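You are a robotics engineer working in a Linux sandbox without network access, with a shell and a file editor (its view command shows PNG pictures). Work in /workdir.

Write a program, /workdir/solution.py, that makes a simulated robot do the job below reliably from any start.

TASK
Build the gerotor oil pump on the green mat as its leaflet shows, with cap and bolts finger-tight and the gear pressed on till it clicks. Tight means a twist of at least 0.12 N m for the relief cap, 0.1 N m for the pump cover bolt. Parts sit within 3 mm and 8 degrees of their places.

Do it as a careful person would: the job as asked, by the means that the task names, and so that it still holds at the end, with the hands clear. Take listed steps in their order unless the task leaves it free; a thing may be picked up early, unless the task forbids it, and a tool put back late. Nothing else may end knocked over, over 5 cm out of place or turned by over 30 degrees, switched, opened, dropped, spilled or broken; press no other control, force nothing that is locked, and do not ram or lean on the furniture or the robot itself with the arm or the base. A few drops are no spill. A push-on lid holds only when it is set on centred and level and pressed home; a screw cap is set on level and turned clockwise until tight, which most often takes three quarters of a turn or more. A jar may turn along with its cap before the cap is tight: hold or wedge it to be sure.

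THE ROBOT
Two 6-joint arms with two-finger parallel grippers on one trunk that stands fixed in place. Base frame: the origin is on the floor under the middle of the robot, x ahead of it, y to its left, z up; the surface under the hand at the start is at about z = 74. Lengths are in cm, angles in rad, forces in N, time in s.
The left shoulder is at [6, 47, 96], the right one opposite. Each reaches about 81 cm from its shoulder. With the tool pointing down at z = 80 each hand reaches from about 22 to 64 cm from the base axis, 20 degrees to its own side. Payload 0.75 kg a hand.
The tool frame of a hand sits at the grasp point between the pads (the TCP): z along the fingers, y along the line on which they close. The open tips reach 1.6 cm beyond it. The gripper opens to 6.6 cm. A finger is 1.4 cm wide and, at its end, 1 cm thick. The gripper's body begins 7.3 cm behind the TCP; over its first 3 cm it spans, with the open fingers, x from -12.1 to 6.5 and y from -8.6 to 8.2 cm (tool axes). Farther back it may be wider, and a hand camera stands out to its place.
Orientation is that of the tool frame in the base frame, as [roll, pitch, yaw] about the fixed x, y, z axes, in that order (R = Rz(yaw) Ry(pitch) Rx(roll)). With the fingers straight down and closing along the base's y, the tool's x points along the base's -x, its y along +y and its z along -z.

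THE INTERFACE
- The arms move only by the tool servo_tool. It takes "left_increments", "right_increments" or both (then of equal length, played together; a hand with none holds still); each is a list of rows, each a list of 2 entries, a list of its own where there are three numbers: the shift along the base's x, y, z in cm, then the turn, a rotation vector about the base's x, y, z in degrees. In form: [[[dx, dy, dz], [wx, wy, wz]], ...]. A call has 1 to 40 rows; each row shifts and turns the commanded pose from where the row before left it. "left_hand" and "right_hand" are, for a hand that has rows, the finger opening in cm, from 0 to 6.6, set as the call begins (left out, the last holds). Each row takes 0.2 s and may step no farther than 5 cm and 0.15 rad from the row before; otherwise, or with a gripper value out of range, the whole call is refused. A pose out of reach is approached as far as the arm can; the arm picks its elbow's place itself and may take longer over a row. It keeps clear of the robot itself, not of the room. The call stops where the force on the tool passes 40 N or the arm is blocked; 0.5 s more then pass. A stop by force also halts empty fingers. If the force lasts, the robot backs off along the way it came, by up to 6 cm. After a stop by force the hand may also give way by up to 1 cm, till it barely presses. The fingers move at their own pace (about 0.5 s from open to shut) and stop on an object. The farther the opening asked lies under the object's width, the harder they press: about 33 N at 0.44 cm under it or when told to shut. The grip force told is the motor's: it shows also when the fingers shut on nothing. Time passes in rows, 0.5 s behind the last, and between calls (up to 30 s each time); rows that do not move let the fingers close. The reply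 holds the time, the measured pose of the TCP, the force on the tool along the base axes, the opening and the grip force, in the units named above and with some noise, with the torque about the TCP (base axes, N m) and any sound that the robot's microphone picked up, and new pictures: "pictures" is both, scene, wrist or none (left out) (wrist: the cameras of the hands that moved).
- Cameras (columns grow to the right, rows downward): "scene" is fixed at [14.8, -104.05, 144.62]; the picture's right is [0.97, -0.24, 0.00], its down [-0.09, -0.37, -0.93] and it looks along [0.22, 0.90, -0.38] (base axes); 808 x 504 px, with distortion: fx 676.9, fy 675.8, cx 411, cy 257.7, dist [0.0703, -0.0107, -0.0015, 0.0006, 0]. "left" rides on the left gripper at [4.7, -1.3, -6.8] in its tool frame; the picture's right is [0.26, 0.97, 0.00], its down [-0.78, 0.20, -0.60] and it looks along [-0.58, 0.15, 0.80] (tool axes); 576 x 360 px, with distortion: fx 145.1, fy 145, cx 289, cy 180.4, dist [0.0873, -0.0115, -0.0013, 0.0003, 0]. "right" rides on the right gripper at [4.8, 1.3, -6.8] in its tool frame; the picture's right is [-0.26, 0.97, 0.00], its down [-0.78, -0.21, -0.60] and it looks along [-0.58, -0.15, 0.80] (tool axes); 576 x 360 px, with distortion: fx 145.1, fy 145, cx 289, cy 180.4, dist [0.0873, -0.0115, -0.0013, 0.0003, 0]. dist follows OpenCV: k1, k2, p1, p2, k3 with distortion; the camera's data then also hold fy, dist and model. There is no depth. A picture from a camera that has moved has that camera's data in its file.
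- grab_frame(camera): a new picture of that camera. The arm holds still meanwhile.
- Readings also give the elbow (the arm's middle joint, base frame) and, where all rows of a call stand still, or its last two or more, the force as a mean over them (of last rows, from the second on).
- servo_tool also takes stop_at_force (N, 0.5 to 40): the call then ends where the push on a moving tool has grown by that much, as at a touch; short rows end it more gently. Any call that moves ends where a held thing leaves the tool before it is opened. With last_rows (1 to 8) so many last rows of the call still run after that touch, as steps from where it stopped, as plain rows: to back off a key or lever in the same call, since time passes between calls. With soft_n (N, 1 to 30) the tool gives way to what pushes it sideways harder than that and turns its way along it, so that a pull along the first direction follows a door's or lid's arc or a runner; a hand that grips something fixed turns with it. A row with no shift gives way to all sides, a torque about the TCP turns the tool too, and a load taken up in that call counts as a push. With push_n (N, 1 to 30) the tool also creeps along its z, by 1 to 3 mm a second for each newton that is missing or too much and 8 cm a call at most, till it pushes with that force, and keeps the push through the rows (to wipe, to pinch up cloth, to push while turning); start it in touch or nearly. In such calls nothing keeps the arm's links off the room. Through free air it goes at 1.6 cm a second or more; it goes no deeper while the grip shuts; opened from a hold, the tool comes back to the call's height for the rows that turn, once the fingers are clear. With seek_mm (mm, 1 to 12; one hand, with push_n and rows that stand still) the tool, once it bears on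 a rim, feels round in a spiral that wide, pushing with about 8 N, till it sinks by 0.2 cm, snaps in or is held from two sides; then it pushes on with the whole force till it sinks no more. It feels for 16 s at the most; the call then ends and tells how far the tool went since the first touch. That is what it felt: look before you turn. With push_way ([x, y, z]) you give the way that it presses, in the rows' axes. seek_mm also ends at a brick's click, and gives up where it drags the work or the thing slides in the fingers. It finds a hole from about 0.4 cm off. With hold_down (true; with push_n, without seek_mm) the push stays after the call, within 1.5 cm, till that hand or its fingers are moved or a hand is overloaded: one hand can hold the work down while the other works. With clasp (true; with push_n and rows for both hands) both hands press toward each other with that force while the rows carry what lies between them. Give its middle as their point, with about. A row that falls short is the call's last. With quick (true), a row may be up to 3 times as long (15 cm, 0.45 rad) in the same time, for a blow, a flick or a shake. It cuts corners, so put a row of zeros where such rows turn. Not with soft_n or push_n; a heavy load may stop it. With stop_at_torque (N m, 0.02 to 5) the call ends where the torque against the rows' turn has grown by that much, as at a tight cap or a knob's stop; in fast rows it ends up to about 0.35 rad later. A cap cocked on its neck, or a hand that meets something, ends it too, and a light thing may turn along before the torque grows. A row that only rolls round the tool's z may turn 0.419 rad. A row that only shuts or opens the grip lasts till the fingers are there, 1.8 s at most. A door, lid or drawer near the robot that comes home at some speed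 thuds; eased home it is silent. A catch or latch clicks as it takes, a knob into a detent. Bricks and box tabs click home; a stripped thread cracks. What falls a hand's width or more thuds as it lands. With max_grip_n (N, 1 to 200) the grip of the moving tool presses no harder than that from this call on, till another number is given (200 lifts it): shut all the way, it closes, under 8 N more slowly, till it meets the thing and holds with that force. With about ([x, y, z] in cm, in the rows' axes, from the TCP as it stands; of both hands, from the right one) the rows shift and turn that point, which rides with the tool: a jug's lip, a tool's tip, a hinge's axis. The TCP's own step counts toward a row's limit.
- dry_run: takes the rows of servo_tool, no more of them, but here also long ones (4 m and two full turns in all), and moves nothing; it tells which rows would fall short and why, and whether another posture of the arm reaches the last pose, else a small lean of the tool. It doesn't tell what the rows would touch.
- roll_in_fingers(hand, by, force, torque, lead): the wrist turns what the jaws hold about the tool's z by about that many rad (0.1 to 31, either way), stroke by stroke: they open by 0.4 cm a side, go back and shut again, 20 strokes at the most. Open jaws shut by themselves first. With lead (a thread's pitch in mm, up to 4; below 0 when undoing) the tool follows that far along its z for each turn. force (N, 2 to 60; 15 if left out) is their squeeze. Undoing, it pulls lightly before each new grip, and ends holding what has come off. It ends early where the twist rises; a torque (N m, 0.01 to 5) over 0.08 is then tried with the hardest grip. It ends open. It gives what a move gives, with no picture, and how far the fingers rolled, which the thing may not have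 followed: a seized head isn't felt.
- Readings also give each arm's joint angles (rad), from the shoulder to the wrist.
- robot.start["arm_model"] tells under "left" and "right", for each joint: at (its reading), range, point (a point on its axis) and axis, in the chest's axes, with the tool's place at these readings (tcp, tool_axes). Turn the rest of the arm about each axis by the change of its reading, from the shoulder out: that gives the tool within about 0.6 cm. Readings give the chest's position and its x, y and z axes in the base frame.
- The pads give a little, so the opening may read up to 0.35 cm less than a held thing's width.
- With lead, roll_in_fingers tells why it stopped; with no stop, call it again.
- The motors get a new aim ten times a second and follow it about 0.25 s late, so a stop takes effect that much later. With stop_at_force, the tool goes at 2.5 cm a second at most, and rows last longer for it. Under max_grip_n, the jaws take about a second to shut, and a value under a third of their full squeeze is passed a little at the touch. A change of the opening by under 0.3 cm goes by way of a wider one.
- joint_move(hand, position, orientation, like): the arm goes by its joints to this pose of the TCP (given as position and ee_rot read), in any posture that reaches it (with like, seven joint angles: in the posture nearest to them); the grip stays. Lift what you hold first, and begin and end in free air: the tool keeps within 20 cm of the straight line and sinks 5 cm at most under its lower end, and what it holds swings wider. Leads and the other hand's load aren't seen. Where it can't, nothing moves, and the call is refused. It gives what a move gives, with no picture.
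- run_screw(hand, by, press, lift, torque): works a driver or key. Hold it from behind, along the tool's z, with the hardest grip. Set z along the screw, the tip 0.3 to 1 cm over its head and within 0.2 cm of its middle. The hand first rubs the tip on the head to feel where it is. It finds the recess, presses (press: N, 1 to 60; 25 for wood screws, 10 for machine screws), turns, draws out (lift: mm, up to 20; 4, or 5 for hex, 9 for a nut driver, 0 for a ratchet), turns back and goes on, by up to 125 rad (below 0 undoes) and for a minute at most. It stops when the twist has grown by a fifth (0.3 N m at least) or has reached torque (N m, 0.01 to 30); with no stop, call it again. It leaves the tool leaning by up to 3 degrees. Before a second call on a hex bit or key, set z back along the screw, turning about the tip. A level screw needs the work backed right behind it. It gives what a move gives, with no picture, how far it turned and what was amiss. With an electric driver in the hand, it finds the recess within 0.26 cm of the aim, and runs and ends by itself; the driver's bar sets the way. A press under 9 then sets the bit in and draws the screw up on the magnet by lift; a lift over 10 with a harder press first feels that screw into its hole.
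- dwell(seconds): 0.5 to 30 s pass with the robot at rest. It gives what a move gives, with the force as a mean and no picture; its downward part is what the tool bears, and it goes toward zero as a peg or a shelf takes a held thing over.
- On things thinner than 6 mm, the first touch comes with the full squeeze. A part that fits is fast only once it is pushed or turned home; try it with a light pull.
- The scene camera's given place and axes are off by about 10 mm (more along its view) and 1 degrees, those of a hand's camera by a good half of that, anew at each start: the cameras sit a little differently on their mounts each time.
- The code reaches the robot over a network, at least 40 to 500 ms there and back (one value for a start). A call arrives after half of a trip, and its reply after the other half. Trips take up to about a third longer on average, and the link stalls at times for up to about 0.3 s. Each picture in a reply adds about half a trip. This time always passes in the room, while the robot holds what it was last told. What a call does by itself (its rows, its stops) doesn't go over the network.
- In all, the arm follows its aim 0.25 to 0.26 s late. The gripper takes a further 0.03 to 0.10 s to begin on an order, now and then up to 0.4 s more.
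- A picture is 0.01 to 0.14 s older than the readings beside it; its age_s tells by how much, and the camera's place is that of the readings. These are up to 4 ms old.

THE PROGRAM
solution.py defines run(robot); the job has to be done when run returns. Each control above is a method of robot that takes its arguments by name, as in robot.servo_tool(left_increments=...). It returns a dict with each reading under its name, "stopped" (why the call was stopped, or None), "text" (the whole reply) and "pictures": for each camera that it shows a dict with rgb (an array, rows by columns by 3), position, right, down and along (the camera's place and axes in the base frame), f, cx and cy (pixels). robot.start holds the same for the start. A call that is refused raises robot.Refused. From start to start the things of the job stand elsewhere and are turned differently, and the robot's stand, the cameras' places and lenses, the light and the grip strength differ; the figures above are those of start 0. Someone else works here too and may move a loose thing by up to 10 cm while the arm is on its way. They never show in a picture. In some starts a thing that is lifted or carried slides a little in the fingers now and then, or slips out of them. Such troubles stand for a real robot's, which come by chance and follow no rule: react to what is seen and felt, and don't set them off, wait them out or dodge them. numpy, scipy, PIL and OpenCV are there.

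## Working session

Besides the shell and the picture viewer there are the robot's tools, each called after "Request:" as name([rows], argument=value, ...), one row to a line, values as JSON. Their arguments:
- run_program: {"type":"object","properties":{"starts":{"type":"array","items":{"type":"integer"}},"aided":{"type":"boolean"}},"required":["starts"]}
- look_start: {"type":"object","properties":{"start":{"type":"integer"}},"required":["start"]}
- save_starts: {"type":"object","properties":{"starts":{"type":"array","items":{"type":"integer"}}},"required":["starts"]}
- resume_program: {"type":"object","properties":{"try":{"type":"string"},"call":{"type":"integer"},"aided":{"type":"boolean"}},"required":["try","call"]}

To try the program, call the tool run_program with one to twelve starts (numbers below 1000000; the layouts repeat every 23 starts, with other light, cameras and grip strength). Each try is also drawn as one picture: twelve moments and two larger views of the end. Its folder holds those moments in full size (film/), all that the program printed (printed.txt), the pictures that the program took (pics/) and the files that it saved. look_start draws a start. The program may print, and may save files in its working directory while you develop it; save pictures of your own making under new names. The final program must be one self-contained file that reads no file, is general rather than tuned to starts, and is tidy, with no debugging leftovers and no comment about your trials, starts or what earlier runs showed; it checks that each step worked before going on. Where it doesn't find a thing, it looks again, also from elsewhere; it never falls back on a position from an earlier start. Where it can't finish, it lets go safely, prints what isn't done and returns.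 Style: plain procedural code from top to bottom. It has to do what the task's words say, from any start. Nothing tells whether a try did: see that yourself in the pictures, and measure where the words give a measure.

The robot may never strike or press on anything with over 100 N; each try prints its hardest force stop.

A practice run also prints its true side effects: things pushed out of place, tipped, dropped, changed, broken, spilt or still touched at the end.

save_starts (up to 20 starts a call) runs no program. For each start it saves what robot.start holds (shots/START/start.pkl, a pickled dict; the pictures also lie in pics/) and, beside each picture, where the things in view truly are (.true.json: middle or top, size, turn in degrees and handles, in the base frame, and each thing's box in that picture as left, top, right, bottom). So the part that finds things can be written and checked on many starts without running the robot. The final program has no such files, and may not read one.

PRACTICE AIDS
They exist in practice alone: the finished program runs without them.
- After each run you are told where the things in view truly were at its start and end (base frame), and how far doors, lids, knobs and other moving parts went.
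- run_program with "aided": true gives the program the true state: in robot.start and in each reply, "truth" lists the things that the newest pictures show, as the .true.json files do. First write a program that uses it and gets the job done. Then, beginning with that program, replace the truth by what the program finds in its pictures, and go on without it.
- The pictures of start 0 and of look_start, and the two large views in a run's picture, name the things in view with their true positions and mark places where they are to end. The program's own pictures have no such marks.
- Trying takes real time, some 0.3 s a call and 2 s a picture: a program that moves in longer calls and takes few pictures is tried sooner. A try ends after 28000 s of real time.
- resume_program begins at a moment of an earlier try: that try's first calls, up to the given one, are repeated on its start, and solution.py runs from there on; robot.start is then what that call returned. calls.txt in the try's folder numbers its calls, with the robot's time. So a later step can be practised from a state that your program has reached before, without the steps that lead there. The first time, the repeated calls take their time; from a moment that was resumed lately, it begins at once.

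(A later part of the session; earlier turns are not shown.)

```bash
cd /workdir; cat dev/probe_lib.py; cat dev/drv.py
```

```text
import sys; sys.path.insert(0,'/workdir/dev')
from drv import *
import drv
def setup(robot,h):
    start_world(Spy(robot)); seed(start_no())
    o='left' if h=='right' else 'right'; sg=1 if h=='left' else -1
    move(o,tool_pose((24,-sg*34,104),sg*0.7))
    R=[]
    for p in ((36,sg*14,94),(46,sg*20,92),(40,sg*8,90)):
        move(h,tool_pose(p,0.0,0.15)); R.append(pause(h,pictures='wrist'))
    world[h]['mount'],sc=find_mount([r['pictures'][h] for r in R],world[h]['mount'],world[h]['opening']); print('mount',sc,world[h]['mount'][:3,3])
    for p in ((40,sg*8,90),(36,sg*14,88)):
        move(h,tool_pose(p,0.0,0.15)); look(h)
def tw(h): return np.array(D['last'][h+'_ft_torque'])@world[h]['read'][:3,2]
def st(h,t=''):
    r=D['last']; print('  ',t,'tip',carry(where(h),TIP),'Fz',r[h+'_force'][2],'p %.1f'%pressure(h),'tw %.3f lag %.0f'%(tw(h),-1000*slack_of(h)[5]),'w',r[h+'_gripper_width'])
def inhand(h,n):
    P=world['pose'][n]; print('   in hand',n,P[:3,3],'axis',P[:3,2])
def pick(h,n,shift=0,only=None):
    print('== pick',n); D['only']=['body',n,'cover']
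    ch=grip_choices(h,n,np.radians([0,8,14,20,26,32,38,44]))
    if only: ch=[c for c in ch if only(c)]
    c,grip,tilt=ch[0]; print('grip',c,grip,np.degrees(tilt))
    G=lambda z:raised(h,grip_pose(where(n),grip,tilt)@frame((shift,0,0)),z)
    top=shape_of(n)['bounds'][1,2]-grip[0][2]
    travel(h,G(top+3),opening_for(grip)); doubt(n,[.3,.3,0,0,0,.05]); look(h)
    move(h,G(min(top,1.3)+.6),pace=1); look(h); settle(h,G(min(top,1.3)+.6),tolerance=.1)
    print('left',lower(h,G(0)),'miss',miss_of(h,G(0))); press(h,0); look(h); print('miss',miss_of(h,G(0))); tr(n)
    pause(h,3,0); st(h,'shut'); attach(n,h); doubt(n,[.1,.1,.05,.01,.01,.05]); look(h); inhand(h,n)
    T=where(h)
    for z in (.6,1.8,3.5): move(h,raised(h,T,z),pace=.6); print('   lift miss',miss_of(h,raised(h,T,z))[:3])
    st(h,'lift'); doubt(n,[.03,.03,.03,.01,.01,.02] if n!='body' else [.2,.2,.2,.1,.1,.05]); look(h); inhand(h,n); tr(n)
    return grip,tilt
def insert(h,n,spot,entry,depth,facing):
    print('== insert',n)
    low=shape_of(n)['bounds'][0,2]
    def G(z):
        T=where('body')@spot()@frame(UP*z)@inverse(world['pose'][n])
        if facing is not None:
            P=(where('body')@spot())[:3,3]; T=frame(P,turn(UP*wrap(facing-facing_of(T))))@frame(-P)@T
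        return T
    pt=lambda:carry(world['pose'][n],UP*low)
    travel(h,G(entry+2)); doubt('body',[.3,.3,0,0,0,.04]); look(h)
    move(h,G(entry+.5),pace=.8)
    for k in range(3):
        for i in range(3):
            settle(h,G(entry+.4),pt()); look(h); m=miss_of(h,G(entry+.4),pt()); print('miss',m)
            if length(m[:2])<.07: break
        inhand(h,n); tr(n,'body')
        left=lower(h,G(entry-depth),pt()); st(h,'down %.2f'%left); look(h); print('miss',miss_of(h,G(entry-depth),pt())); tr(n,'body')
        if left<depth-.2 or n=='cap': break
        move(h,G(entry+.5),pace=.5); doubt('body',[.1,.1,0,0,0,.02])
def put(h,n,xy,yaw=None):
    print('== put',n); T=where(h); P=where(n); az=from_shoulder(h,np.array(xy))[1]
    S=upright(*xy,74,yaw_of(P)+wrap(az-facing_of(T)) if yaw is None else yaw); G=lambda z:frame(UP*z)@S@inverse(world['pose'][n])
    travel(h,G(2)); look(h); tr(n); st(h,'down %.2f'%lower(h,G(-.3)))
    look(h); tr(n); press(h,0); pause(h,3,world[h]['opening']+1.2); P=where(n); set_node(n,None,upright(*P[:2,3],74,yaw_of(P)),[.3,.3,.02,.002,.002,.1]); T=where(h)
    for z in (.8,4): move(h,raised(h,T,z),pace=1)
    look(h); tr(n)
def release(h,n,pose,s):
    press(h,0); pause(h,3,world[h]['opening']+1.2); set_node(n,'body',pose,s); T=where(h); st(h,'open')
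    for z in (.8,4): move(h,raised(h,T,z),pace=1)
    doubt('body',[.2,.2,0,0,0,.04]); look(h); tr(n,'body'); print('   in body',world['pose'][n][:3,3],np.degrees(yaw_of(world['pose'][n])))
def screw(h,n,F,lim,count=22):
    a=world[h]; by=np.pi; op=3.3 if n=='cap' else 2.5; stops=0; up=.45 if n=='cap' else .35; first=True
    for k in range(count):
        q=a['joints'].copy(); b0=yaw_of(where('body')); rest=pressing_aim(h,0); on=pressing_aim(h,F if not stops else 18)
        if not stops:
            b=by if not first else min(by,q[5]+1.6)
            path=[rest]*3+list(np.linspace(rest,on,3)[1:])+[on-ROLL*b*i/10 for i in range(1,11)]+[rest-ROLL*b]
            r=drive(h,path,0,stop_at_torque=lim); st(h,'stroke %d dq %s'%(k,((a['joints']-q)*1000).round()))
            stops+=bool(r['stopped'])
        else:
            pause(h,3,0); press(h,[10,18,24][stops-1]); st(h,'final')
            for i in range(8):
                drive(h,[a['aim']-ROLL*.02]+[a['aim']-ROLL*.02]*2); st(h,'   creep %.0f'%((a['joints']-q)[5]*1000))
            tr(n,'body'); press(h,0); stops+=1
        turned=(a['joints']-q)[5]
        if first: attach(n,'body'); P=world['pose'][n]; hole=np.r_[TOWER,0] if n=='cap' else np.r_[np.sign(P[0,3])*EAR,0,0]; set_node(n,'body',upright(*hole[:2],P[2,3],yaw_of(P)),[.02,.02,.15,.003,.003,.05])
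        else: world['pose'][n]=world['pose'][n]@upright(0,0,turned*.125/2/np.pi,turned); doubt(n,[0,0,.02,0,0,.08])
        first=False
        back=np.pi/3*np.round((1.5-a['joints'][5])/(np.pi/3))
        r=drive(h,[a['aim']]*2+[a['aim']+ROLL*back*i/9 for i in range(1,10)],op); doubt('body',[.25,.25,0,0,0,.12]); ok=look(h); tr(n,'body')
        if stops>3 or 'body' not in ok: print('ok',ok); break
        P=where(n); T=where(h); f=facing_of(T)+wrap(yaw_of(P)-facing_of(T),np.pi/3); G=tool_pose(carry(P,UP*up),f)@frame((.25,0,0))
        m=miss_of(h,G); settle(h,G,tolerance=.12,level=.12,tries=3); print('   z in body %.2f'%world['pose'][n][2,3],'miss',m,miss_of(h,G)[:3])
    T=where(h)
    for z in (.8,4): move(h,raised(h,T,z),pace=1)
    doubt('body',[.2,.2,0,0,0,.04]); look(h); tr(n,'body')
def do_outer(h):
    n='outer rotor'; az=from_shoulder(h,where('body')[:3,3])[1]; pick(h,n); insert(h,n,lambda:frame((ECCENTRIC,0,POCKET_FLOOR)),1.38,.5,az)
    release(h,n,upright(ECCENTRIC,0,POCKET_FLOOR,yaw_of(relate('body',n)[0])),[.05,.05,.03,.005,.005,.1])
def do_inner(h):
    n='inner rotor'; az=from_shoulder(h,where('body')[:3,3])[1]; pick(h,n); y=1.25*yaw_of(world['pose']['outer rotor'])
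    now=yaw_of(relate('body',n)[0])+wrap(az-facing_of(where(h))); y=now+wrap(y-now,np.pi/2)
    insert(h,n,lambda:upright(0,0,POCKET_FLOOR,y),1.4,1.4,None); release(h,n,upright(0,0,POCKET_FLOOR,y),[.03,.03,.03,.005,.005,.05])
def tower_facing(h):
    az=from_shoulder(h,where('body')[:3,3])[1]; return az+np.clip(wrap(yaw_of(where('body'))+np.pi/2-az),-1.,1.)
def do_plunger(h):
    n='plunger'; pick(h,n); put(h,n,(40,20)); pick(h,n); insert(h,n,lambda:frame((*TOWER,.6)),3.5,.5,tower_facing(h)); release(h,n,frame((*TOWER,.6)),[.04,.04,.03,.01,.01,.01])
def do_spring(h):
    n='spring'; pick(h,n); insert(h,n,lambda:frame((*TOWER,2.2)),1.9,1.1,tower_facing(h)); release(h,n,frame((*TOWER,2.2)),[.04,.04,.03,.01,.01,.01])
def do_cap(h,F,lim):
    n='cap'; az=from_shoulder(h,where('body')[:3,3])[1]; pick(h,n); put(h,n,(43,18)); pick(h,n,.25); insert(h,n,lambda:frame((*TOWER,NECK_TOP)),0.5,1.4,az+1.0); screw(h,n,F,lim)
def do_cover(h):
    n='cover'; az=from_shoulder(h,where('body')[:3,3])[1]; pick(h,n)
    now=yaw_of(relate('body',n)[0])+wrap(az-facing_of(where(h))); y=now+wrap(0-now,np.pi)
    insert(h,n,lambda:upright(0,0,BODY_TOP,y),4.15,4.15,None); release(h,n,upright(0,0,BODY_TOP,y),[.05,.05,.03,.005,.005,.03])
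def do_bolt(h,n,side,F,lim):
    az=from_shoulder(h,where('body')[:3,3])[1]; pick(h,n,.25); insert(h,n,lambda:frame((side*EAR,0,BODY_TOP+PLATE)),1.5,1.5,az+1.0); screw(h,n,F,lim)
def do_gear(h):
    n='gear'; az=from_shoulder(h,where('body')[:3,3])[1]; pick(h,n); put(h,n,(45,20)); pick(h,n)
    insert(h,n,lambda:frame((0,0,POCKET_FLOOR+3.6)),1.9,1.9,az)
    for F in (5,10,15,20,25,30):
        r=press(h,F); st(h,'press %d'%F); look(h); tr(n)
    release(h,n,relate('body',n)[0],[.05,.05,.1,.005,.005,.1])
"""dev driver: wraps sol with logging"""
import sys,pickle,time,copy,traceback,importlib
import numpy as np, cv2
import sol
from sol import *
np.set_printoptions(suppress=True,precision=2,linewidth=220)
D={'n':0,'pics':[],'truth':{},'calls':0,'t0':time.time(),'quiet':False}
NAMES={'pump body':'body','outer rotor':'outer rotor','inner rotor with shaft':'inner rotor','pump cover':'cover','brass relief plunger':'plunger','red relief spring':'spring','relief cap':'cap','drive gear':'gear'}
MID={'body':(0,.97,2.05),'outer rotor':(0,0,.7),'inner rotor':(0,0,2.2),'cover':(0,0,1),'plunger':(0,0,.8),'spring':(0,0,1.2),'cap':(0,0,.95),'gear':(0,0,.9),'bolt 1':(0,0,-.2),'bolt 2':(0,0,-.2)}
def note_truth(r):
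    for t in r.get('truth') or []:
        n=NAMES.get(t['name'])
        if t['name']=='pump cover bolt':
            c=[b for b in('bolt 1','bolt 2') if known(b)]
            if len(c)==2: n=min(c,key=lambda b:length(where(b)[:3,3]-t['centre']))
        if n: D['truth'][n]=dict(t,call=D['calls'])
def true_pose(n,t=None):
    t=t or D['truth'][n]
    return upright(*t['centre'],np.radians(t['yaw']+(30 if n.startswith(('cap','bolt')) else 0)))@frame(-np.array(MID[n]))
def tr(*names):
    for n in names:
        if n in D['truth'] and known(n):
            t=D['truth'][n]; W=where(n)
            print('   truth',n,t['centre'],'yaw',t['yaw'],'tilt',t['tilt'],'foot',t['foot_top_z'],'| est-true',carry(W,MID[n])-t['centre'],'yaw',round(np.degrees(wrap(yaw_of(W)-yaw_of(true_pose(n)))),1),'lean',round(np.degrees(lean_of(W)),1),'(stale)' if t['call']<D['calls'] else '')
def overlay(view,names,scale=3,size=130):
    cam=view['back']@inverse(where(view['hand']))
    S=[(n,outline_in(view,cam@where(n),shape_of(n),screens_for(view,n,cam@where(n)))) for n in names if known(n)]
    return (np.clip(view['tone'],0,255).astype(np.uint8),[(n,s['pixels'].astype(np.float32)) for n,s in S])
class Spy:
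    def __init__(s,r): s.r=r; s.start=r.start; s.Refused=r.Refused
    def __getattr__(s,control):
        def f(**k):
            flush(); r=getattr(s.r,control)(**k); D['calls']+=1; D['last']=r; note_truth(r)
            D.setdefault('moves',[]).append((D['calls'],r.get('time'),{x:v for x,v in k.items() if 'incre' not in x},{h:(world[h]['aim'].copy(),world[h]['joints'].copy(),world[h]['sag'].copy(),world[h]['band'].copy(),r.get(h+'_force'),r.get(h+'_gripper_width'),r.get(h+'_gripper_force')) for h in HANDS}))
            if r.get('stopped'): print('   STOP',D['calls'],r['stopped'][:110])
            t=[l for l in r['text'].split('\n') if not l.startswith(('left_','right_','chest','time','stopped','left joints allow','right joints allow')) and 'picture' not in l and 'truth' not in l[:8] and l.strip()]
            if t: print('   TEXT',D['calls'],' | '.join(t)[:200], [x for x in r if not x.startswith(('left_','right_','chest'))])
            return r
        return f
_match=sol.match
def match(view,name):
    f=_match(view,name); view.setdefault('log',[]).append(f"{name}:{f['score']:.2f}/{f['count']:.0f}/{f.get('strain',0):.0f}"); return f
sol.match=match
_hv=sol.hand_view
def hand_view(hand,reply):
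    flush()
    v=_hv(hand,reply); D['view']=v; v['n']=D['n']; D['n']+=1; v['call']=D['calls']
    D['snap']=D.get('snap',[]); D['snap'].append({'hand':hand,'picture':reply['pictures'][hand],'world':copy.deepcopy({k:x for k,x in world.items() if k!='robot'}),'call':D['calls'],'truth':reply.get('truth')})
    return v
sol.hand_view=hand_view
def flush():
    v=D.pop('view',None)
    if v is None: return
    print(f"  pic {v['n']} call {v['call']} {v['hand']}",' '.join(x for x in v.get('log',[])[-14:] if not x.endswith(':0.00/0/0') and (not D.get('only') or x.split(':')[0] in D['only'])))
    D['snap'][-1]['after']=copy.deepcopy({k:x for k,x in world.items() if k!='robot'})
_tr=sol.take_readings
def take_readings(r):
    flush(); _tr(r)
sol.take_readings=take_readings
def begin(robot):
    sys.stdout=open('out.txt','w',buffering=1); D['t0']=time.time()
def end():
    flush(); pickle.dump(D.get('snap',[]),open('snap.pkl','wb')); pickle.dump(D.get('moves',[]),open('moves.pkl','wb')); print('calls',D['calls'],'pics',D['n'],'real',round(time.time()-D['t0']),'cpu',round(time.process_time()),'sim',D.get('last',{}).get('time'))
def truth_init(robot):
    T=robot.start['truth']; s=[1,1,.02,.002,.002,.1]
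    for t in T:
        if t['name'] in NAMES: n=NAMES[t['name']]; set_node(n,None,true_pose(n,t),s)
def seed(start):
    st=pickle.load(open(f'/workdir/shots/{start%23}/start.pkl','rb'))
    import json,glob
    seen={}
    for f in sorted(glob.glob(f'/workdir/shots/{start%23}/pics/*.true.json')):
        d=json.load(open(f)); d=d if isinstance(d,list) else d.get('things',d)
        for t in d: seen[(t['name'],tuple(t['centre']))]=t
    s=[.3,.3,.02,.002,.002,.05]
    for t in seen.values():
        if t['name'] in NAMES: n=NAMES[t['name']]; set_node(n,None,true_pose(n,t),s)
    i=where('inner rotor')[:3,3]
    for k,t in enumerate(sorted([t for t in seen.values() if t['name']=='pump cover bolt'],key=lambda t:length(i-t['centre']))): set_node(f'bolt {k+1}',None,true_pose('bolt 1',t),s)
    set_node('rack',None,upright(i[0],i[1],74,yaw_of(where('spring'))),s)
def start_no():
    import os; return int(os.getcwd().split('start')[-1].split('_')[0])
def resume(robot,run,call):
    import glob
    S=pickle.load(open(glob.glob(f'/workdir/runs/*{run}/snap.pkl')[-1],'rb')); s=[s for s in S if s['call']<=call][-1]
    world.clear(); world.update(s['after'],robot=robot); D['calls']=call; sol.take_readings(robot.start); D['last']=robot.start
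```

```bash
cd /workdir; cat src/s1_geom.py src/s2_shape.py src/s3_parts.py
```

```text
import cv2
import numpy as np
from scipy.spatial import ConvexHull, cKDTree
from scipy.spatial.transform import Rotation

# ---------------------------------------------------------------- rigid motions (cm, rad)

UP = np.array([0.0, 0.0, 1.0])


def turn(vector):
    return Rotation.from_rotvec(np.asarray(vector, float)).as_matrix()


def turn_vector(matrix):
    return Rotation.from_matrix(matrix[:3, :3]).as_rotvec()


def frame(place=(0, 0, 0), axes=None):
    pose = np.eye(4)
    pose[:3, 3] = place
    if axes is not None:
        pose[:3, :3] = axes[:3, :3]
    return pose


def upright(x, y, z, yaw=0.0):
    return frame((x, y, z), turn(UP * yaw))


def inverse(pose):
    return frame(-pose[:3, :3].T @ pose[:3, 3], pose[:3, :3].T)


def carry(pose, points):
    return np.asarray(points, float) @ pose[:3, :3].T + pose[:3, 3]


def nudge(step):
    return frame(step[:3], turn(step[3:]))


def difference(pose, other):
    """The step (shift, turn), in the axes of pose, that leads from pose to other."""
    step = inverse(pose) @ other
    return np.r_[step[:3, 3], turn_vector(step)]


def gap(pose, goal):
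    """The shift and turn, in base axes, from a pose to a goal."""
    return np.r_[goal[:3, 3] - pose[:3, 3], turn_vector(goal[:3, :3] @ pose[:3, :3].T)]


def passed_on(pose):
    """The step of a pose, in its own axes, for each step of the frame that it is given in."""
    back = pose[:3, :3].T
    return np.block([[back, back @ np.cross(np.eye(3), pose[:3, 3]).T], [np.zeros((3, 3)), back]])


def yaw_of(pose):
    return np.arctan2(pose[1, 0] - pose[0, 1], pose[0, 0] + pose[1, 1])


def lean_of(pose):
    return np.arccos(np.clip(pose[2, 2], -1, 1))


def wrap(angle, period=2 * np.pi):
    return (angle + period / 2) % period - period / 2


def heading(angle):
    return np.array([np.cos(angle), np.sin(angle), 0.0])


def length(vector):
    return float(np.linalg.norm(vector))

# ---------------------------------------------------------------- shapes made of upright prisms

CELL = 0.025


def ring(radius, at=(0, 0), count=None):
    """An outline round a point; the radius is a number or a function of the angle."""
    count = count or (120 if callable(radius) else int(max(24, 30 * radius)))
    angle = np.arange(count) * 2 * np.pi / count
    radius = radius(angle) if callable(radius) else radius
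    return np.c_[radius * np.cos(angle), radius * np.sin(angle)] + at


def polygon(corners, spacing=0.15):
    corners = np.asarray(corners, float)
    return np.vstack([np.linspace(a, b, max(2, int(length(b - a) / spacing)), endpoint=False)
                      for a, b in zip(corners, np.roll(corners, -1, 0))])


def box(x0, x1, y0, y1, spacing=0.2):
    return polygon([(x0, y0), (x1, y0), (x1, y1), (x0, y1)], spacing)


def hexagon(flats):
    return polygon(ring(flats / np.sqrt(3), count=6), 0.1)


def filled(shape, points, layer="solid"):
    low, high = shape[layer]
    cell = np.rint((points[..., :2] - shape["corner"]) / CELL).astype(int)
    column = np.clip(cell[..., 0], 0, low.shape[1] - 1)
    row = np.clip(cell[..., 1], 0, low.shape[0] - 1)
    return (points[..., 2] > low[row, column]) & (points[..., 2] < high[row, column])


def make_shape(prisms):
    """Prisms are (outline, foot, top, kind). Kinds: solid, hole, and blank for a solid whose edges are not used."""
    outlines = np.vstack([prism[0] for prism in prisms])
    corner = outlines.min(0) - 0.2
    size = np.ceil((outlines.max(0) + 0.2 - corner) / CELL).astype(int)[::-1]
    low, high = np.full(size, 99, np.float32), np.full(size, -99, np.float32)
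    for outline, foot, top, kind in prisms:
        inside = np.zeros(size, np.uint8)
        cv2.fillPoly(inside, [np.rint((outline - corner) / CELL * 16).astype(np.int32)], 1, shift=4)
        inside = inside > 0
        if kind == "hole":
            high[inside] = np.minimum(high[inside], foot)
        else:
            low[inside], high[inside] = np.minimum(low[inside], foot), np.maximum(high[inside], top)
    kernel = np.ones((3, 3), np.uint8)
    shape = {"corner": corner, "solid": (low, high), "walls": [],
             "core": (cv2.dilate(low, kernel) + 0.02, cv2.erode(high, kernel) - 0.02),
             "bounds": np.array([[*corner, low.min()], [*(outlines.max(0) + 0.2), high.max()]])}
    edges = []
    for number, (outline, foot, top, kind) in enumerate(prisms):
        if kind == "blank":
            continue
        along = np.c_[np.roll(outline, -1, 0) - outline, np.zeros(len(outline))]
        middle = np.c_[outline, np.zeros(len(outline))] + along / 2
        along /= np.linalg.norm(along, axis=1, keepdims=True)
        outward = np.cross(along, UP) * (-1 if kind == "hole" else 1)
        shape["walls"].append((outline, outward, foot, top, number))
        for level, height in enumerate((foot, top)):
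            points = middle + UP * height
            count = sum(filled(shape, points + 0.06 * (a * outward + b * UP)).astype(int)
                        for a in (-1, 1) for b in (-1, 1))
            label = np.full(len(points), 3 * number + level)
            edges.append(np.c_[points, along, label, np.where(count == 1, 1.0, 0.25)][count % 2 == 1])
    shape["edges"] = np.vstack(edges)
    return shape


def hidden_by(shape, points, eye):
    """Which points the shape hides from the eye; all in the shape's own frame."""
    ray = eye - points
    reach = np.linalg.norm(ray, axis=1, keepdims=True)
    ray = ray / reach + 1e-9
    near, far = (shape["bounds"][0] - points) / ray, (shape["bounds"][1] - points) / ray
    first = np.maximum(np.minimum(near, far).max(1), 0.08)
    last = np.minimum(np.maximum(near, far).min(1), reach[:, 0])
    hidden = np.zeros(len(points), bool)
    cross = last > first
    if cross.any():
        steps = first[cross, None] + (last - first)[cross, None] * np.linspace(0, 1, 45) ** 1.5
        hidden[cross] = filled(shape, points[cross, None] + ray[cross, None] * steps[..., None], "core").any(1)
    return hidden


def edges_seen(shape, eye):
    """Rows of point, direction, label and weight for the edges that an eye in the shape's frame sees."""
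    edges = [shape["edges"]]
    for outline, outward, foot, top, number in shape["walls"]:
        facing = ((eye[:2] - (outline + np.roll(outline, -1, 0)) / 2) * outward[:, :2]).sum(1) > 0
        before = np.roll(outward, 1, 0)
        contour = facing != np.roll(facing, 1)
        crease = facing & ((outward * before).sum(1) < 0.7)
        heights = np.arange(foot + 0.1, top - 0.05, 0.12)
        for index in np.flatnonzero(contour | crease):
            points = np.c_[np.tile(outline[index], (len(heights), 1)), heights]
            out = outward[index] + before[index]
            out *= 0.06 / max(length(out), 1e-6)
            points = points[filled(shape, points - out) & ~filled(shape, points + out)]
            rest = [0, 0, 1, 3 * number + 2, 1.0 if contour[index] else 0.25]
            edges.append(np.c_[points, np.tile(rest, (len(points), 1))])
    edges = np.vstack(edges)
    return edges[~hidden_by(shape, edges[:, :3], eye)]

# ---------------------------------------------------------------- the kit and the gripper

MAT = 74.0
BODY_TOP, POCKET_FLOOR, ECCENTRIC = 2.76, 1.38, 0.29
TOWER, TOWER_TOP, NECK_TOP = (0.0, 5.83), 3.15, 4.1
EAR, PLATE, BOSS_TOP, SHAFT_TOP, RACK_TOP = 4.9, 0.62, 2.0, 5.5, 2.0


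def outer_teeth(angle):
    angle = wrap(angle, 2 * np.pi / 5)
    chord = 0.82 ** 2 - (2.36 * np.sin(angle)) ** 2
    return np.minimum(2.2, np.where(chord > 0, 2.36 * np.cos(angle) - np.sqrt(np.abs(chord)), 9))


def ears(radius, foot, top, kind):
    return [(ring(radius, (side * EAR, 0), 36), foot, top, kind) for side in (-1, 1)]


def port(angle):
    return box(3.5, 5.5, -0.8, 0.8) @ turn(UP * angle)[:2, :2].T, 0.3, 1.9, "blank"


SHAPES = {kind: make_shape(prisms) for kind, prisms in {
    "body": [(ring(4.0), 0, BODY_TOP, "solid"), *ears(1.12, 0, BODY_TOP, "solid"),
             (box(-4.6, 4.6, -0.8, 0.8), 0, BODY_TOP, "blank"), (box(-0.7, 0.7, 3.5, 5.5), 0, 1.8, "blank"),
             port(-np.pi / 3), port(-2 * np.pi / 3),
             (ring(1.3, TOWER), 0, TOWER_TOP, "solid"), (ring(0.91, TOWER, 36), TOWER_TOP, NECK_TOP, "solid"),
             (ring(0.675, TOWER, 30), 1, NECK_TOP, "hole"),
             (ring(2.865, (ECCENTRIC, 0)), POCKET_FLOOR, BODY_TOP, "hole"),
             (ring(0.635, count=30), -0.1, POCKET_FLOOR, "hole"), *ears(0.45, 0.5, BODY_TOP, "hole")],
    "outer rotor": [(ring(2.75), 0, 1.4, "solid"), (ring(outer_teeth), -0.1, 1.4, "hole")],
    "inner rotor": [(ring(0.6), -1.1, 0, "solid"), (ring(lambda a: 1.5 + 0.31 * np.cos(4 * a), count=80), 0, 1.38, "solid"),
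                    (ring(0.6), 1.38, 3.6, "solid"), (ring(0.49), 3.6, SHAFT_TOP, "solid")],
    "plunger": [(ring(0.59), 0, 1.55, "solid")],
    "spring": [(ring(0.55), 0, 2.35, "solid")],
    "cap": [(hexagon(2.17), 0, 1.9, "solid")],
    "cover": [(ring(3.99), 0, PLATE, "solid"), *ears(1.12, 0, PLATE, "solid"),
              (box(-4.6, 4.6, -0.7, 0.7), 0, PLATE, "blank"), (ring(1.38), PLATE, BOSS_TOP, "solid"),
              (ring(0.66), -0.1, BOSS_TOP, "hole"), *ears(0.46, -0.1, PLATE, "hole")],
    "bolt": [(ring(0.4), -1.5, 0, "solid"), (ring(0.85, count=30), 0, 0.18, "solid"), (hexagon(1.3), 0.18, 1.1, "solid")],
    "gear": [(ring(lambda a: 2.14 + 0.17 * np.clip(1.3 * np.cos(24 * a), -1, 1), count=192), 0, 0.95, "solid"),
             (ring(1.09), 0.95, 1.77, "solid"), (ring(0.57), -0.1, 1.77, "hole")],
    "rack": [(box(-2.85, 23.0, -1.6, 1.6, 0.3), 0, RACK_TOP, "solid")],
}.items()}
THINGS = ["body", "cover", "outer rotor", "gear", "rack", "cap", "inner rotor", "bolt 1", "bolt 2", "plunger", "spring"]

RACKED = ["inner rotor", "bolt 1", "bolt 2", "spring"]

TIP = np.array([0.19, 0.0, 1.67])
# Cuts through a finger in the tool's frame: z, x from and to, y from and to (outward from the opening).
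FINGER = [(1.67, -0.3, 0.67, 0.0, 0.22), (-1.33, -1.36, 1.29, 0.15, 1.48), (-4.2, -2.4, 1.9, 0.2, 4.2)]
FINGER_EDGES = [((0.48, 0.0, 1.67), (-0.1, 0.0, 1.67)), ((-0.371, 0.02, 1.46), (-1.567, 0.341, -1.93)),
                ((0.716, 0.305, 1.46), (1.166, 1.23, -0.73))]


def shape_of(name):
    return SHAPES[name.rstrip(" 12")]


def finger_solids(opening):
    """The corners of four convex pieces that make up the two fingers."""
    return [np.array([(x, side * (opening / 2 + y), z) for z, x0, x1, y0, y1 in cuts for x in (x0, x1) for y in (y0, y1)])
            for side in (-1, 1) for cuts in zip(FINGER, FINGER[1:])]


def finger_outline(opening):
    """The fingers' edges against the background, as a shape without a body, and the way out at each point."""
    edges, outward = [], []
    for side in (-1, 1):
        for label, (ends, way) in enumerate(zip(FINGER_EDGES, ((0, 0, 1), (0, -1, 0), (0, 1, 0)))):
            a, b = (np.array(ends) + (0, opening / 2, 0)) * (1, side, 1)
            points = np.linspace(a, b, int(length(b - a) / 0.1))
            edges.append(np.c_[points, np.tile([*(b - a) / length(b - a), label + 5 * side, 1.0], (len(points), 1))])
            outward.append(np.tile(np.multiply(way, (1, side, 1)), (len(points), 1)))
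    return {"edges": np.vstack(edges)}, np.vstack(outward)


def gripper_boxes(opening):
    """Boxes (x, y and z, each from and to) round the gripper in the tool's frame."""
    fingers = [(-x, x, opening / 2, opening / 2 + y, z0, z1)
               for x, y, z0, z1 in ((0.8, 0.9, 0.3, 1.67), (1.35, 1.5, -1.4, 0.3), (2.0, 2.6, -3.5, -1.4), (2.5, 3.6, -7.3, -3.5))]
    return np.array(fingers + [(x0, x1, -y1, -y0, z0, z1) for x0, x1, y0, y1, z0, z1 in fingers]
                    + [(-2.8, 2.8, -8.7, 8.7, -11, -7.2), (2.8, 7.0, -2.8, 2.8, -9.5, -6.5),
                       (-12.3, -2.8, -3, 3, -16, -9.5), (-3.2, 3.2, -3.5, 3.5, -22, -11)]).reshape(-1, 3, 2)
```

```bash
cd /workdir; cat src/s4_fit.py src/s5_world.py
```

```text
# ---------------------------------------------------------------- pictures and edge fitting


def make_view(picture):
    axes = np.array([picture["right"], picture["down"], picture["along"]], float).T
    return {"tone": cv2.GaussianBlur(np.asarray(picture["rgb"], np.float32), (0, 0), 0.5),
            "told": frame(picture["position"], turn(turn_vector(axes))),
            "focus": np.array([picture["f"], picture.get("fy", picture["f"])]),
            "centre": np.array([picture["cx"], picture["cy"]]),
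            "lens": np.asarray(picture.get("dist", np.zeros(5)), float), "fingers": []}


def project(view, points):
    """Pixels of points that are given in the camera's frame; far outside for what the lens can't see."""
    depth = np.maximum(points[..., 2], 1e-3)
    x, y = points[..., 0] / depth, points[..., 1] / depth
    k1, k2, p1, p2, k3 = view["lens"]
    square = np.minimum(x * x + y * y, 5.0)
    gain = 1 + square * (k1 + square * (k2 + square * k3))
    bent = np.stack([x * gain + 2 * p1 * x * y + p2 * (square + 2 * np.minimum(x * x, 5)),
                     y * gain + 2 * p2 * x * y + p1 * (square + 2 * np.minimum(y * y, 5))], -1)
    return np.clip(bent * view["focus"] + view["centre"], -5000, 5000)


def sample(image, pixels, mode=cv2.INTER_CUBIC):
    flat = pixels.reshape(-1, 2).astype(np.float32)
    count = len(flat)
    flat = np.vstack([flat, np.zeros((256 - count % 256, 2), np.float32)]).reshape(-1, 256, 2)
    values = cv2.remap(image, flat, None, mode, borderMode=cv2.BORDER_REPLICATE)
    return values.reshape(-1, *image.shape[2:])[:count].reshape(*pixels.shape[:-1], *image.shape[2:])


def in_sight(view, points, pixels):
    """Which points of the camera's frame lie within the picture and not behind a finger."""
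    rows, columns = view["tone"].shape[:2]
    seen = (pixels > 3).all(-1) & (pixels[..., 0] < columns - 4) & (pixels[..., 1] < rows - 4)
    for planes in view["fingers"]:
        slope = points @ planes[:, :3].T + 1e-9
        cut = (0.1 - planes[:, 3]) / slope
        seen &= np.where(slope < 0, cut, 0).max(-1) > np.minimum(np.where(slope > 0, cut, 1).min(-1), 1)
    return seen


def outline_in(view, pose, shape, screens=()):
    """The edges that the view shows of a shape at a pose in the camera's frame.
    Screens are other shapes, each with its pose in the camera's frame, that may hide them."""
    edges = edges_seen(shape, inverse(pose)[:3, 3]) if "walls" in shape else shape["edges"]
    for screen, place in screens:
        back = inverse(place)
        edges = edges[~hidden_by(screen, carry(back @ pose, edges[:, :3]), back[:3, 3])]
    points = carry(pose, edges[:, :3])
    pixels = project(view, points)
    along = project(view, carry(pose, edges[:, :3] + 0.02 * edges[:, 3:6])) - pixels
    stretch = np.linalg.norm(along, axis=1)
    keep = in_sight(view, points, pixels) & (stretch > 0.2 * np.median(np.r_[stretch, 1e-3]))
    edges, pixels, along = edges[keep], pixels[keep], along[keep] / stretch[keep, None]
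    normal = np.c_[along[:, 1], -along[:, 0]]
    weight = edges[:, 7].copy()
    if len(edges) > 1:
        a, b = cKDTree(pixels).query_pairs(2.6, output_type="ndarray").T
        same = edges[a, 6] == edges[b, 6]
        weight /= np.maximum(1, (1 + np.bincount(np.r_[a[same], b[same]], minlength=len(edges))) / 3.5)
        apart = np.abs(((pixels[a] - pixels[b]) * normal[a]).sum(1))
        crowded = ~same & (np.abs((normal[a] * normal[b]).sum(1)) > 0.8) & (apart > 0.35)
        weight[np.unique(np.r_[a[crowded], b[crowded]])] *= 0.2
    return {"points": edges[:, :3], "pixels": pixels, "normal": normal, "weight": weight}


def edge_offsets(view, pixels, normal, reach):
    """How far along each normal the most likely edge lies, and how clear it is (0 to 1)."""
    offsets = np.arange(-reach - 1, reach + 1.01, 0.5)
    colour = sample(view["tone"], pixels[:, None] + normal[:, None] * offsets[None, :, None])
    slope = np.linalg.norm(colour[:, 2:] - colour[:, :-2], axis=2)
    offsets = offsets[2:-2]
    left, middle, right = slope[:, :-2], slope[:, 1:-1], slope[:, 2:]
    floor = 6 + 0.05 * colour.mean((1, 2))[:, None]
    clear = middle ** 2 / (middle ** 2 + floor ** 2) * (middle >= left) * (middle > right)
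    best = (clear * middle ** 0.4 * np.exp(-0.7 * (offsets / reach) ** 2)).argmax(1)
    pick = np.arange(len(pixels)), best
    bend = np.minimum(left[pick] - 2 * middle[pick] + right[pick], -1e-6)
    return offsets[best] + 0.5 * np.clip(0.5 * (left[pick] - right[pick]) / bend, -0.5, 0.5), clear[pick]


def edge_rates(view, pose, points, normal):
    """How the edges move along their normals for each of the six steps of the thing in its own frame."""
    pixels = project(view, carry(pose, points))
    moves = [np.tile(axis, (len(points), 1)) for axis in np.eye(3)] + [np.cross(axis, points) for axis in np.eye(3)]
    return np.stack([((project(view, carry(pose, points + 1e-4 * move)) - pixels) * normal).sum(1) * 1e4
                     for move in moves], 1)


def fit_pose(view, pose, shape, stiffness, prior, screens=(), reaches=(3, 2.5, 2, 1.5, 1.5)):
    """Fits a shape's pose in the camera to the picture's edges; the stiffness ties it to the prior pose.
    Neighbouring edge points err alike, so a long outline counts for less than its number of points."""
    fit = {"pose": pose, "score": 0.0, "count": 0.0}
    for reach in reaches:
        seen = outline_in(view, pose, shape, screens)
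        count = float(seen["weight"].sum())
        if count < 3:
            return dict(fit, score=0.0)
        offset, clear = edge_offsets(view, seen["pixels"], seen["normal"], reach)
        rates = edge_rates(view, pose, seen["points"], seen["normal"])
        away, step = difference(prior, pose), np.zeros(6)
        worth = seen["weight"] * clear * 12 / np.sqrt(count + 9)
        for softness in (reach, reach / 2, reach / 4, reach / 4):
            weight = worth / (1 + ((offset - rates @ step) / softness) ** 2)
            information = rates.T @ (rates * weight[:, None])
            step = np.linalg.solve(information + stiffness, rates.T @ (weight * offset) - stiffness @ away)
        pose = pose @ nudge(step)
        match = clear * np.exp(-0.5 * ((offset - rates @ step) / 0.6) ** 2)
        fit = {"pose": pose, "score": float(np.average(match, weights=seen["weight"])), "count": count,
               "information": information, "strain": float((away + step) @ stiffness @ (away + step))}
    return fit


def edge_map(image, blur):
    """For each pixel, the two parts of its edge direction doubled, each scaled by how clear the edge is."""
    across, down = (cv2.Sobel(image, cv2.CV_32F, a, 1 - a, ksize=3, scale=0.125) for a in (1, 0))
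    xx, yy, xy = (across * across).sum(2), (down * down).sum(2), (across * down).sum(2)
    size = xx + yy + (5 + 0.04 * image.mean(2)) ** 2
    return cv2.GaussianBlur(np.dstack([(xx - yy) / size, 2 * xy / size]), (0, 0), blur)


def doubled(normal):
    return np.c_[normal[:, 0] ** 2 - normal[:, 1] ** 2, 2 * normal[:, 0] * normal[:, 1]]


def best_shifts(view, seen, reach, count):
    """The shifts in pixels, within the reach, that lay an outline best on the picture's edges."""
    if "edges" not in view:
        view["edges"] = edge_map(view["tone"], 0.9)
    padded = np.pad(view["edges"], ((reach, reach), (reach, reach), (0, 0)))
    total = np.zeros((2 * reach + 1, 2 * reach + 1), np.float32)
    ways = (doubled(seen["normal"]) * seen["weight"][:, None]).astype(np.float32)
    for (column, row), way in zip(np.rint(seen["pixels"]).astype(int), ways):
        total += padded[row:row + 2 * reach + 1, column:column + 2 * reach + 1] @ way
    rows, columns = np.nonzero(total == cv2.dilate(total, np.ones((5, 5), np.uint8)))
    return [np.array([columns[i], rows[i]]) - reach for i in np.argsort(-total[rows, columns])[:count]]


def search_pose(view, prior, shape, spread, screens=()):
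    """The best fit of a shape that is expected at a pose in the camera, give or take a covariance."""
    stiffness = np.linalg.inv(spread)
    seen = outline_in(view, prior, shape, screens)
    if seen["weight"].sum() < 3:
        return {"pose": prior, "score": 0.0, "count": 0.0}
    axes = np.repeat(np.eye(2), len(seen["points"]), axis=0)
    rates = edge_rates(view, prior, np.vstack([seen["points"]] * 2), axes)
    weighted = rates * np.tile(seen["weight"], 2)[:, None] / seen["weight"].sum()
    reach = int(np.clip(3 * np.sqrt(((rates @ spread) * weighted).sum() / 2), 2, 45))
    fits = []
    for shift in best_shifts(view, seen, reach, 1 if reach < 4 else 2):
        step = np.linalg.solve(weighted.T @ rates + stiffness / 5, weighted.T @ (axes @ shift))
        fits.append(fit_pose(view, prior @ nudge(step), shape, stiffness, prior, screens))
    return max(fits, key=lambda fit: fit["score"] - 0.004 * fit.get("strain", 0))


def find_mount(pictures, told, opening):
    """The camera's true pose on its gripper, from the fingers' outline in pictures with different backgrounds."""
    view = make_view(dict(pictures[0], rgb=np.max([picture["rgb"] for picture in pictures], axis=0)))
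    outline, outward = finger_outline(opening)
    light = cv2.GaussianBlur(np.clip(view["tone"].max(2), 45, 95), (0, 0), 1.5)
    steps = np.stack(np.meshgrid(*(np.arange(-span, span + 0.01, 0.15) for span in (1.5, 1.5, 2.4))), -1).reshape(-1, 1, 3)
    outside, inside = (sample(light, project(view, carry(inverse(told), outline["edges"][::2, :3] + side * outward[::2] - steps)),
                              cv2.INTER_LINEAR).mean(1) for side in (0.15, -0.15))
    start = frame(steps[np.argmax(outside - inside), 0]) @ told
    stiffness = passed_on(start).T @ np.diag(1 / np.square([0.5, 0.5, 0.5, 0.007, 0.007, 0.007])) @ passed_on(start)
    fit = fit_pose(view, inverse(start), outline, stiffness, inverse(start), reaches=(4, 3, 3, 2, 1.5, 1.5))
    return inverse(fit["pose"]), fit["score"]
# ---------------------------------------------------------------- what the robot believes
# One Kalman filter holds the errors of the joint readings, the play of each arm and the pose of every thing.
# Each node has six entries in it. A thing's parent is the room (None), a hand or the pump body.

HANDS = ("left", "right")
JOINTS = [0, 1, 3, 4, 5, 6]
NODES = [hand + part for hand in HANDS for part in (" joints", " play", "")] + THINGS
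PLAY = np.array([0.12, 0.12, 0.1, 0.005, 0.005, 0.005])
BAND = np.array([0.002, 0.02, 0.0075, 0.0025, 0.0042, 0.0025])
world = {}


def slot(name):
    return slice(6 * NODES.index(name), 6 * NODES.index(name) + 6)


def known(name):
    return name in world["pose"]


def make_chain(start, hand):
    model = start["arm_model"][hand]
    chest = frame(start["chest position"], np.array(start["chest axes"], float).T)
    axes = np.array(model["axis"], float)[JOINTS] @ chest[:3, :3].T
    tool = turn(turn_vector(np.array(model["tool_axes"], float).T))
    return {"at": np.array(model["at"], float)[JOINTS], "range": np.array(model["range"], float)[JOINTS],
            "points": carry(chest, np.array(model["point"], float)[JOINTS]),
            "axes": axes / np.linalg.norm(axes, axis=1, keepdims=True), "tool": chest @ frame(model["tcp"], tool)}


def forward(chain, joints):
    """The tool's pose, and its shift and turn in base axes for a step of each joint."""
    turns = Rotation.from_rotvec(chain["axes"] * (joints - chain["at"])[:, None]).as_matrix()
    pose, points, axes = np.eye(4), [], []
    for point, axis, matrix in zip(chain["points"], chain["axes"], turns):
        points.append(carry(pose, point))
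        axes.append(pose[:3, :3] @ axis)
        pose = pose @ frame(point - matrix @ point, matrix)
    pose = pose @ chain["tool"]
    return pose, np.vstack([np.cross(axes, pose[:3, 3] - points).T, np.transpose(axes)])


def solve_joints(chain, goal, joints):
    """The joint angles near the given ones that reach the goal, or None."""
    scale = np.array([1, 1, 1, 20, 20, 20])
    for _ in range(25):
        pose, rates = forward(chain, joints)
        miss, rates = gap(pose, goal) * scale, rates * scale[:, None]
        if length(miss) < 0.002:
            return joints
        step = np.linalg.solve(rates.T @ rates + 0.02 * np.eye(6), rates.T @ miss)
        joints = joints + step / max(1, np.abs(step).max() / 0.4)
    return None


def read_pose(reply, hand):
    return frame(reply[hand + "_position"], Rotation.from_euler("xyz", reply[hand + "_ee_rot"]).as_matrix())


def set_node(name, parent, pose, spread):
    """Gives a node a new pose that owes nothing to what was believed before."""
    world["parent"][name], world["pose"][name] = parent, pose
    world["spread"][slot(name), :] = world["spread"][:, slot(name)] = 0
    doubt(name, spread)


def doubt(name, spread):
    world["spread"][slot(name), slot(name)] += np.diag(np.square(spread))


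def start_world(robot):
    world.clear()
    world.update(robot=robot, parent={}, pose={}, spread=np.zeros((6 * len(NODES),) * 2), walls=np.zeros((0, 3)))
    for hand in HANDS:
        told = inverse(read_pose(robot.start, hand)) @ make_view(robot.start["pictures"][hand])["told"]
        world[hand] = {"chain": make_chain(robot.start, hand), "mount": told, "error": np.zeros(6), "sag": np.zeros(6), "band": BAND}
        doubt(hand + " joints", np.radians([2.5, 1.5, 2.5, 6, 3, 4]))
        set_node(hand + " play", hand + " joints", np.eye(4), PLAY)
        set_node(hand, hand + " play", frame((0, 0, 0)), [0.15, 0.1, 0.3, 0.005, 0.007, 0.005])
    take_readings(robot.start)
    for hand in HANDS:
        arm = world[hand]
        square = frame(arm["read"][:3, 3], np.rint(arm["read"]))
        aim = solve_joints(arm["chain"], square, arm["joints"]) if np.abs(square - arm["read"]).max() < 0.05 else None
        arm["aim"] = arm["joints"] if aim is None else aim


def take_readings(reply):
    """Notes where the motors stand. The farther an arm has gone, the less is known of its play."""
    for hand in HANDS:
        arm = world[hand]
        pose, rough = read_pose(reply, hand), np.array(reply[hand + "_joint angles"], float)[JOINTS]
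        joints = solve_joints(arm["chain"], pose, rough)
        keep = np.exp(-length(gap(arm.get("read", pose), pose) * [1, 1, 1, 10, 10, 10]) / 10)
        arm.update(read=pose, joints=rough if joints is None else joints, opening=reply[hand + "_gripper_width"])
        name = hand + " play"
        world["pose"][name] = nudge(keep * difference(np.eye(4), world["pose"][name]))
        world["spread"][slot(name), :] *= keep
        world["spread"][:, slot(name)] *= keep
        doubt(name, PLAY * np.sqrt(1 - keep ** 2))


def locate(name):
    """A node's pose in the room, and its step in its own axes for each entry of the filter."""
    rates = np.zeros((6, len(world["spread"])))
    if name is None:
        return np.eye(4), rates
    if name.endswith("joints"):
        arm = world[name.split()[0]]
        pose, turned = forward(arm["chain"], arm["joints"] + arm["error"])
        rates[:, slot(name)] = np.kron(np.eye(2), pose[:3, :3].T) @ turned
        return pose, rates
    base, rates = locate(world["parent"][name])
    rates = passed_on(world["pose"][name]) @ rates
    rates[:, slot(name)] += np.eye(6)
    return base @ world["pose"][name], rates


def where(name):
    return locate(name)[0]


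def relate(base, name):
    """Like locate, but as seen from another node."""
    (origin, origin_rates), (pose, rates) = locate(base), locate(name)
    pose = inverse(origin) @ pose
    return pose, rates - passed_on(pose) @ origin_rates


def attach(name, parent):
    """From now on the thing moves with this parent."""
    pose, rates = relate(parent, name)
    change = np.eye(len(world["spread"]))
    change[slot(name)] = rates
    world["spread"] = change @ world["spread"] @ change.T
    world["parent"][name], world["pose"][name] = parent, pose


def learn(rates, step, information):
    """Takes in a measurement that has moved the entries picked by the rates by this step."""
    shared = world["spread"] @ rates.T
    before = np.linalg.inv(rates @ shared)
    gain = shared @ before
    spread = world["spread"] - gain @ shared.T + gain @ np.linalg.inv(before + information) @ gain.T
    world["spread"] = (spread + spread.T) / 2
    change = gain @ step
    for hand in HANDS:
        world[hand]["error"] = world[hand]["error"] + change[slot(hand + " joints")]
    for name in world["pose"]:
        world["pose"][name] = world["pose"][name] @ nudge(change[slot(name)])


def assume(base, name, pose, spread):
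    """Takes in that a node stands at about this pose on another."""
    expected, rates = relate(base, name)
    information = np.diag(1 / np.square(spread))
    before = np.linalg.inv(rates @ world["spread"] @ rates.T)
    learn(rates, np.linalg.solve(before + information, information @ difference(expected, pose)), information)


def hand_view(hand, reply):
    view = make_view(reply["pictures"][hand])
    back = inverse(world[hand]["mount"])
    solids = finger_solids(world[hand]["opening"])
    return dict(view, hand=hand, back=back, fingers=[ConvexHull(carry(back, solid)).equations for solid in solids])


def screens_for(view, name, pose):
    """The other things that lie near the line of sight to a pose in the camera."""
    camera = view["back"] @ inverse(where(view["hand"]))
    others = [(shape_of(other), camera @ where(other)) for other in THINGS if other != name and known(other)]
    ray = pose[:3, 3] / length(pose[:3, 3])
    return [(shape, place) for shape, place in others if length(np.cross(place[:3, 3], ray))
            < np.abs(shape["bounds"]).max() + np.abs(shape_of(name)["bounds"]).max()]


def match(view, name):
    """Fits a thing to the picture near where it is believed to be."""
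    pose, rates = relate(view["hand"], name)
    pose = view["back"] @ pose
    fit = search_pose(view, pose, shape_of(name), rates @ world["spread"] @ rates.T, screens_for(view, name, pose))
    return dict(fit, rates=rates, step=difference(pose, fit["pose"]))


def measure(view, name):
    """Whether the picture shows the thing where it is believed to be; if so, the belief is corrected."""
    fit = match(view, name)
    good = fit["score"] > 0.42 and fit["strain"] < 30
    if good:
        learn(fit["rates"], fit["step"], fit["information"])
    return good
```

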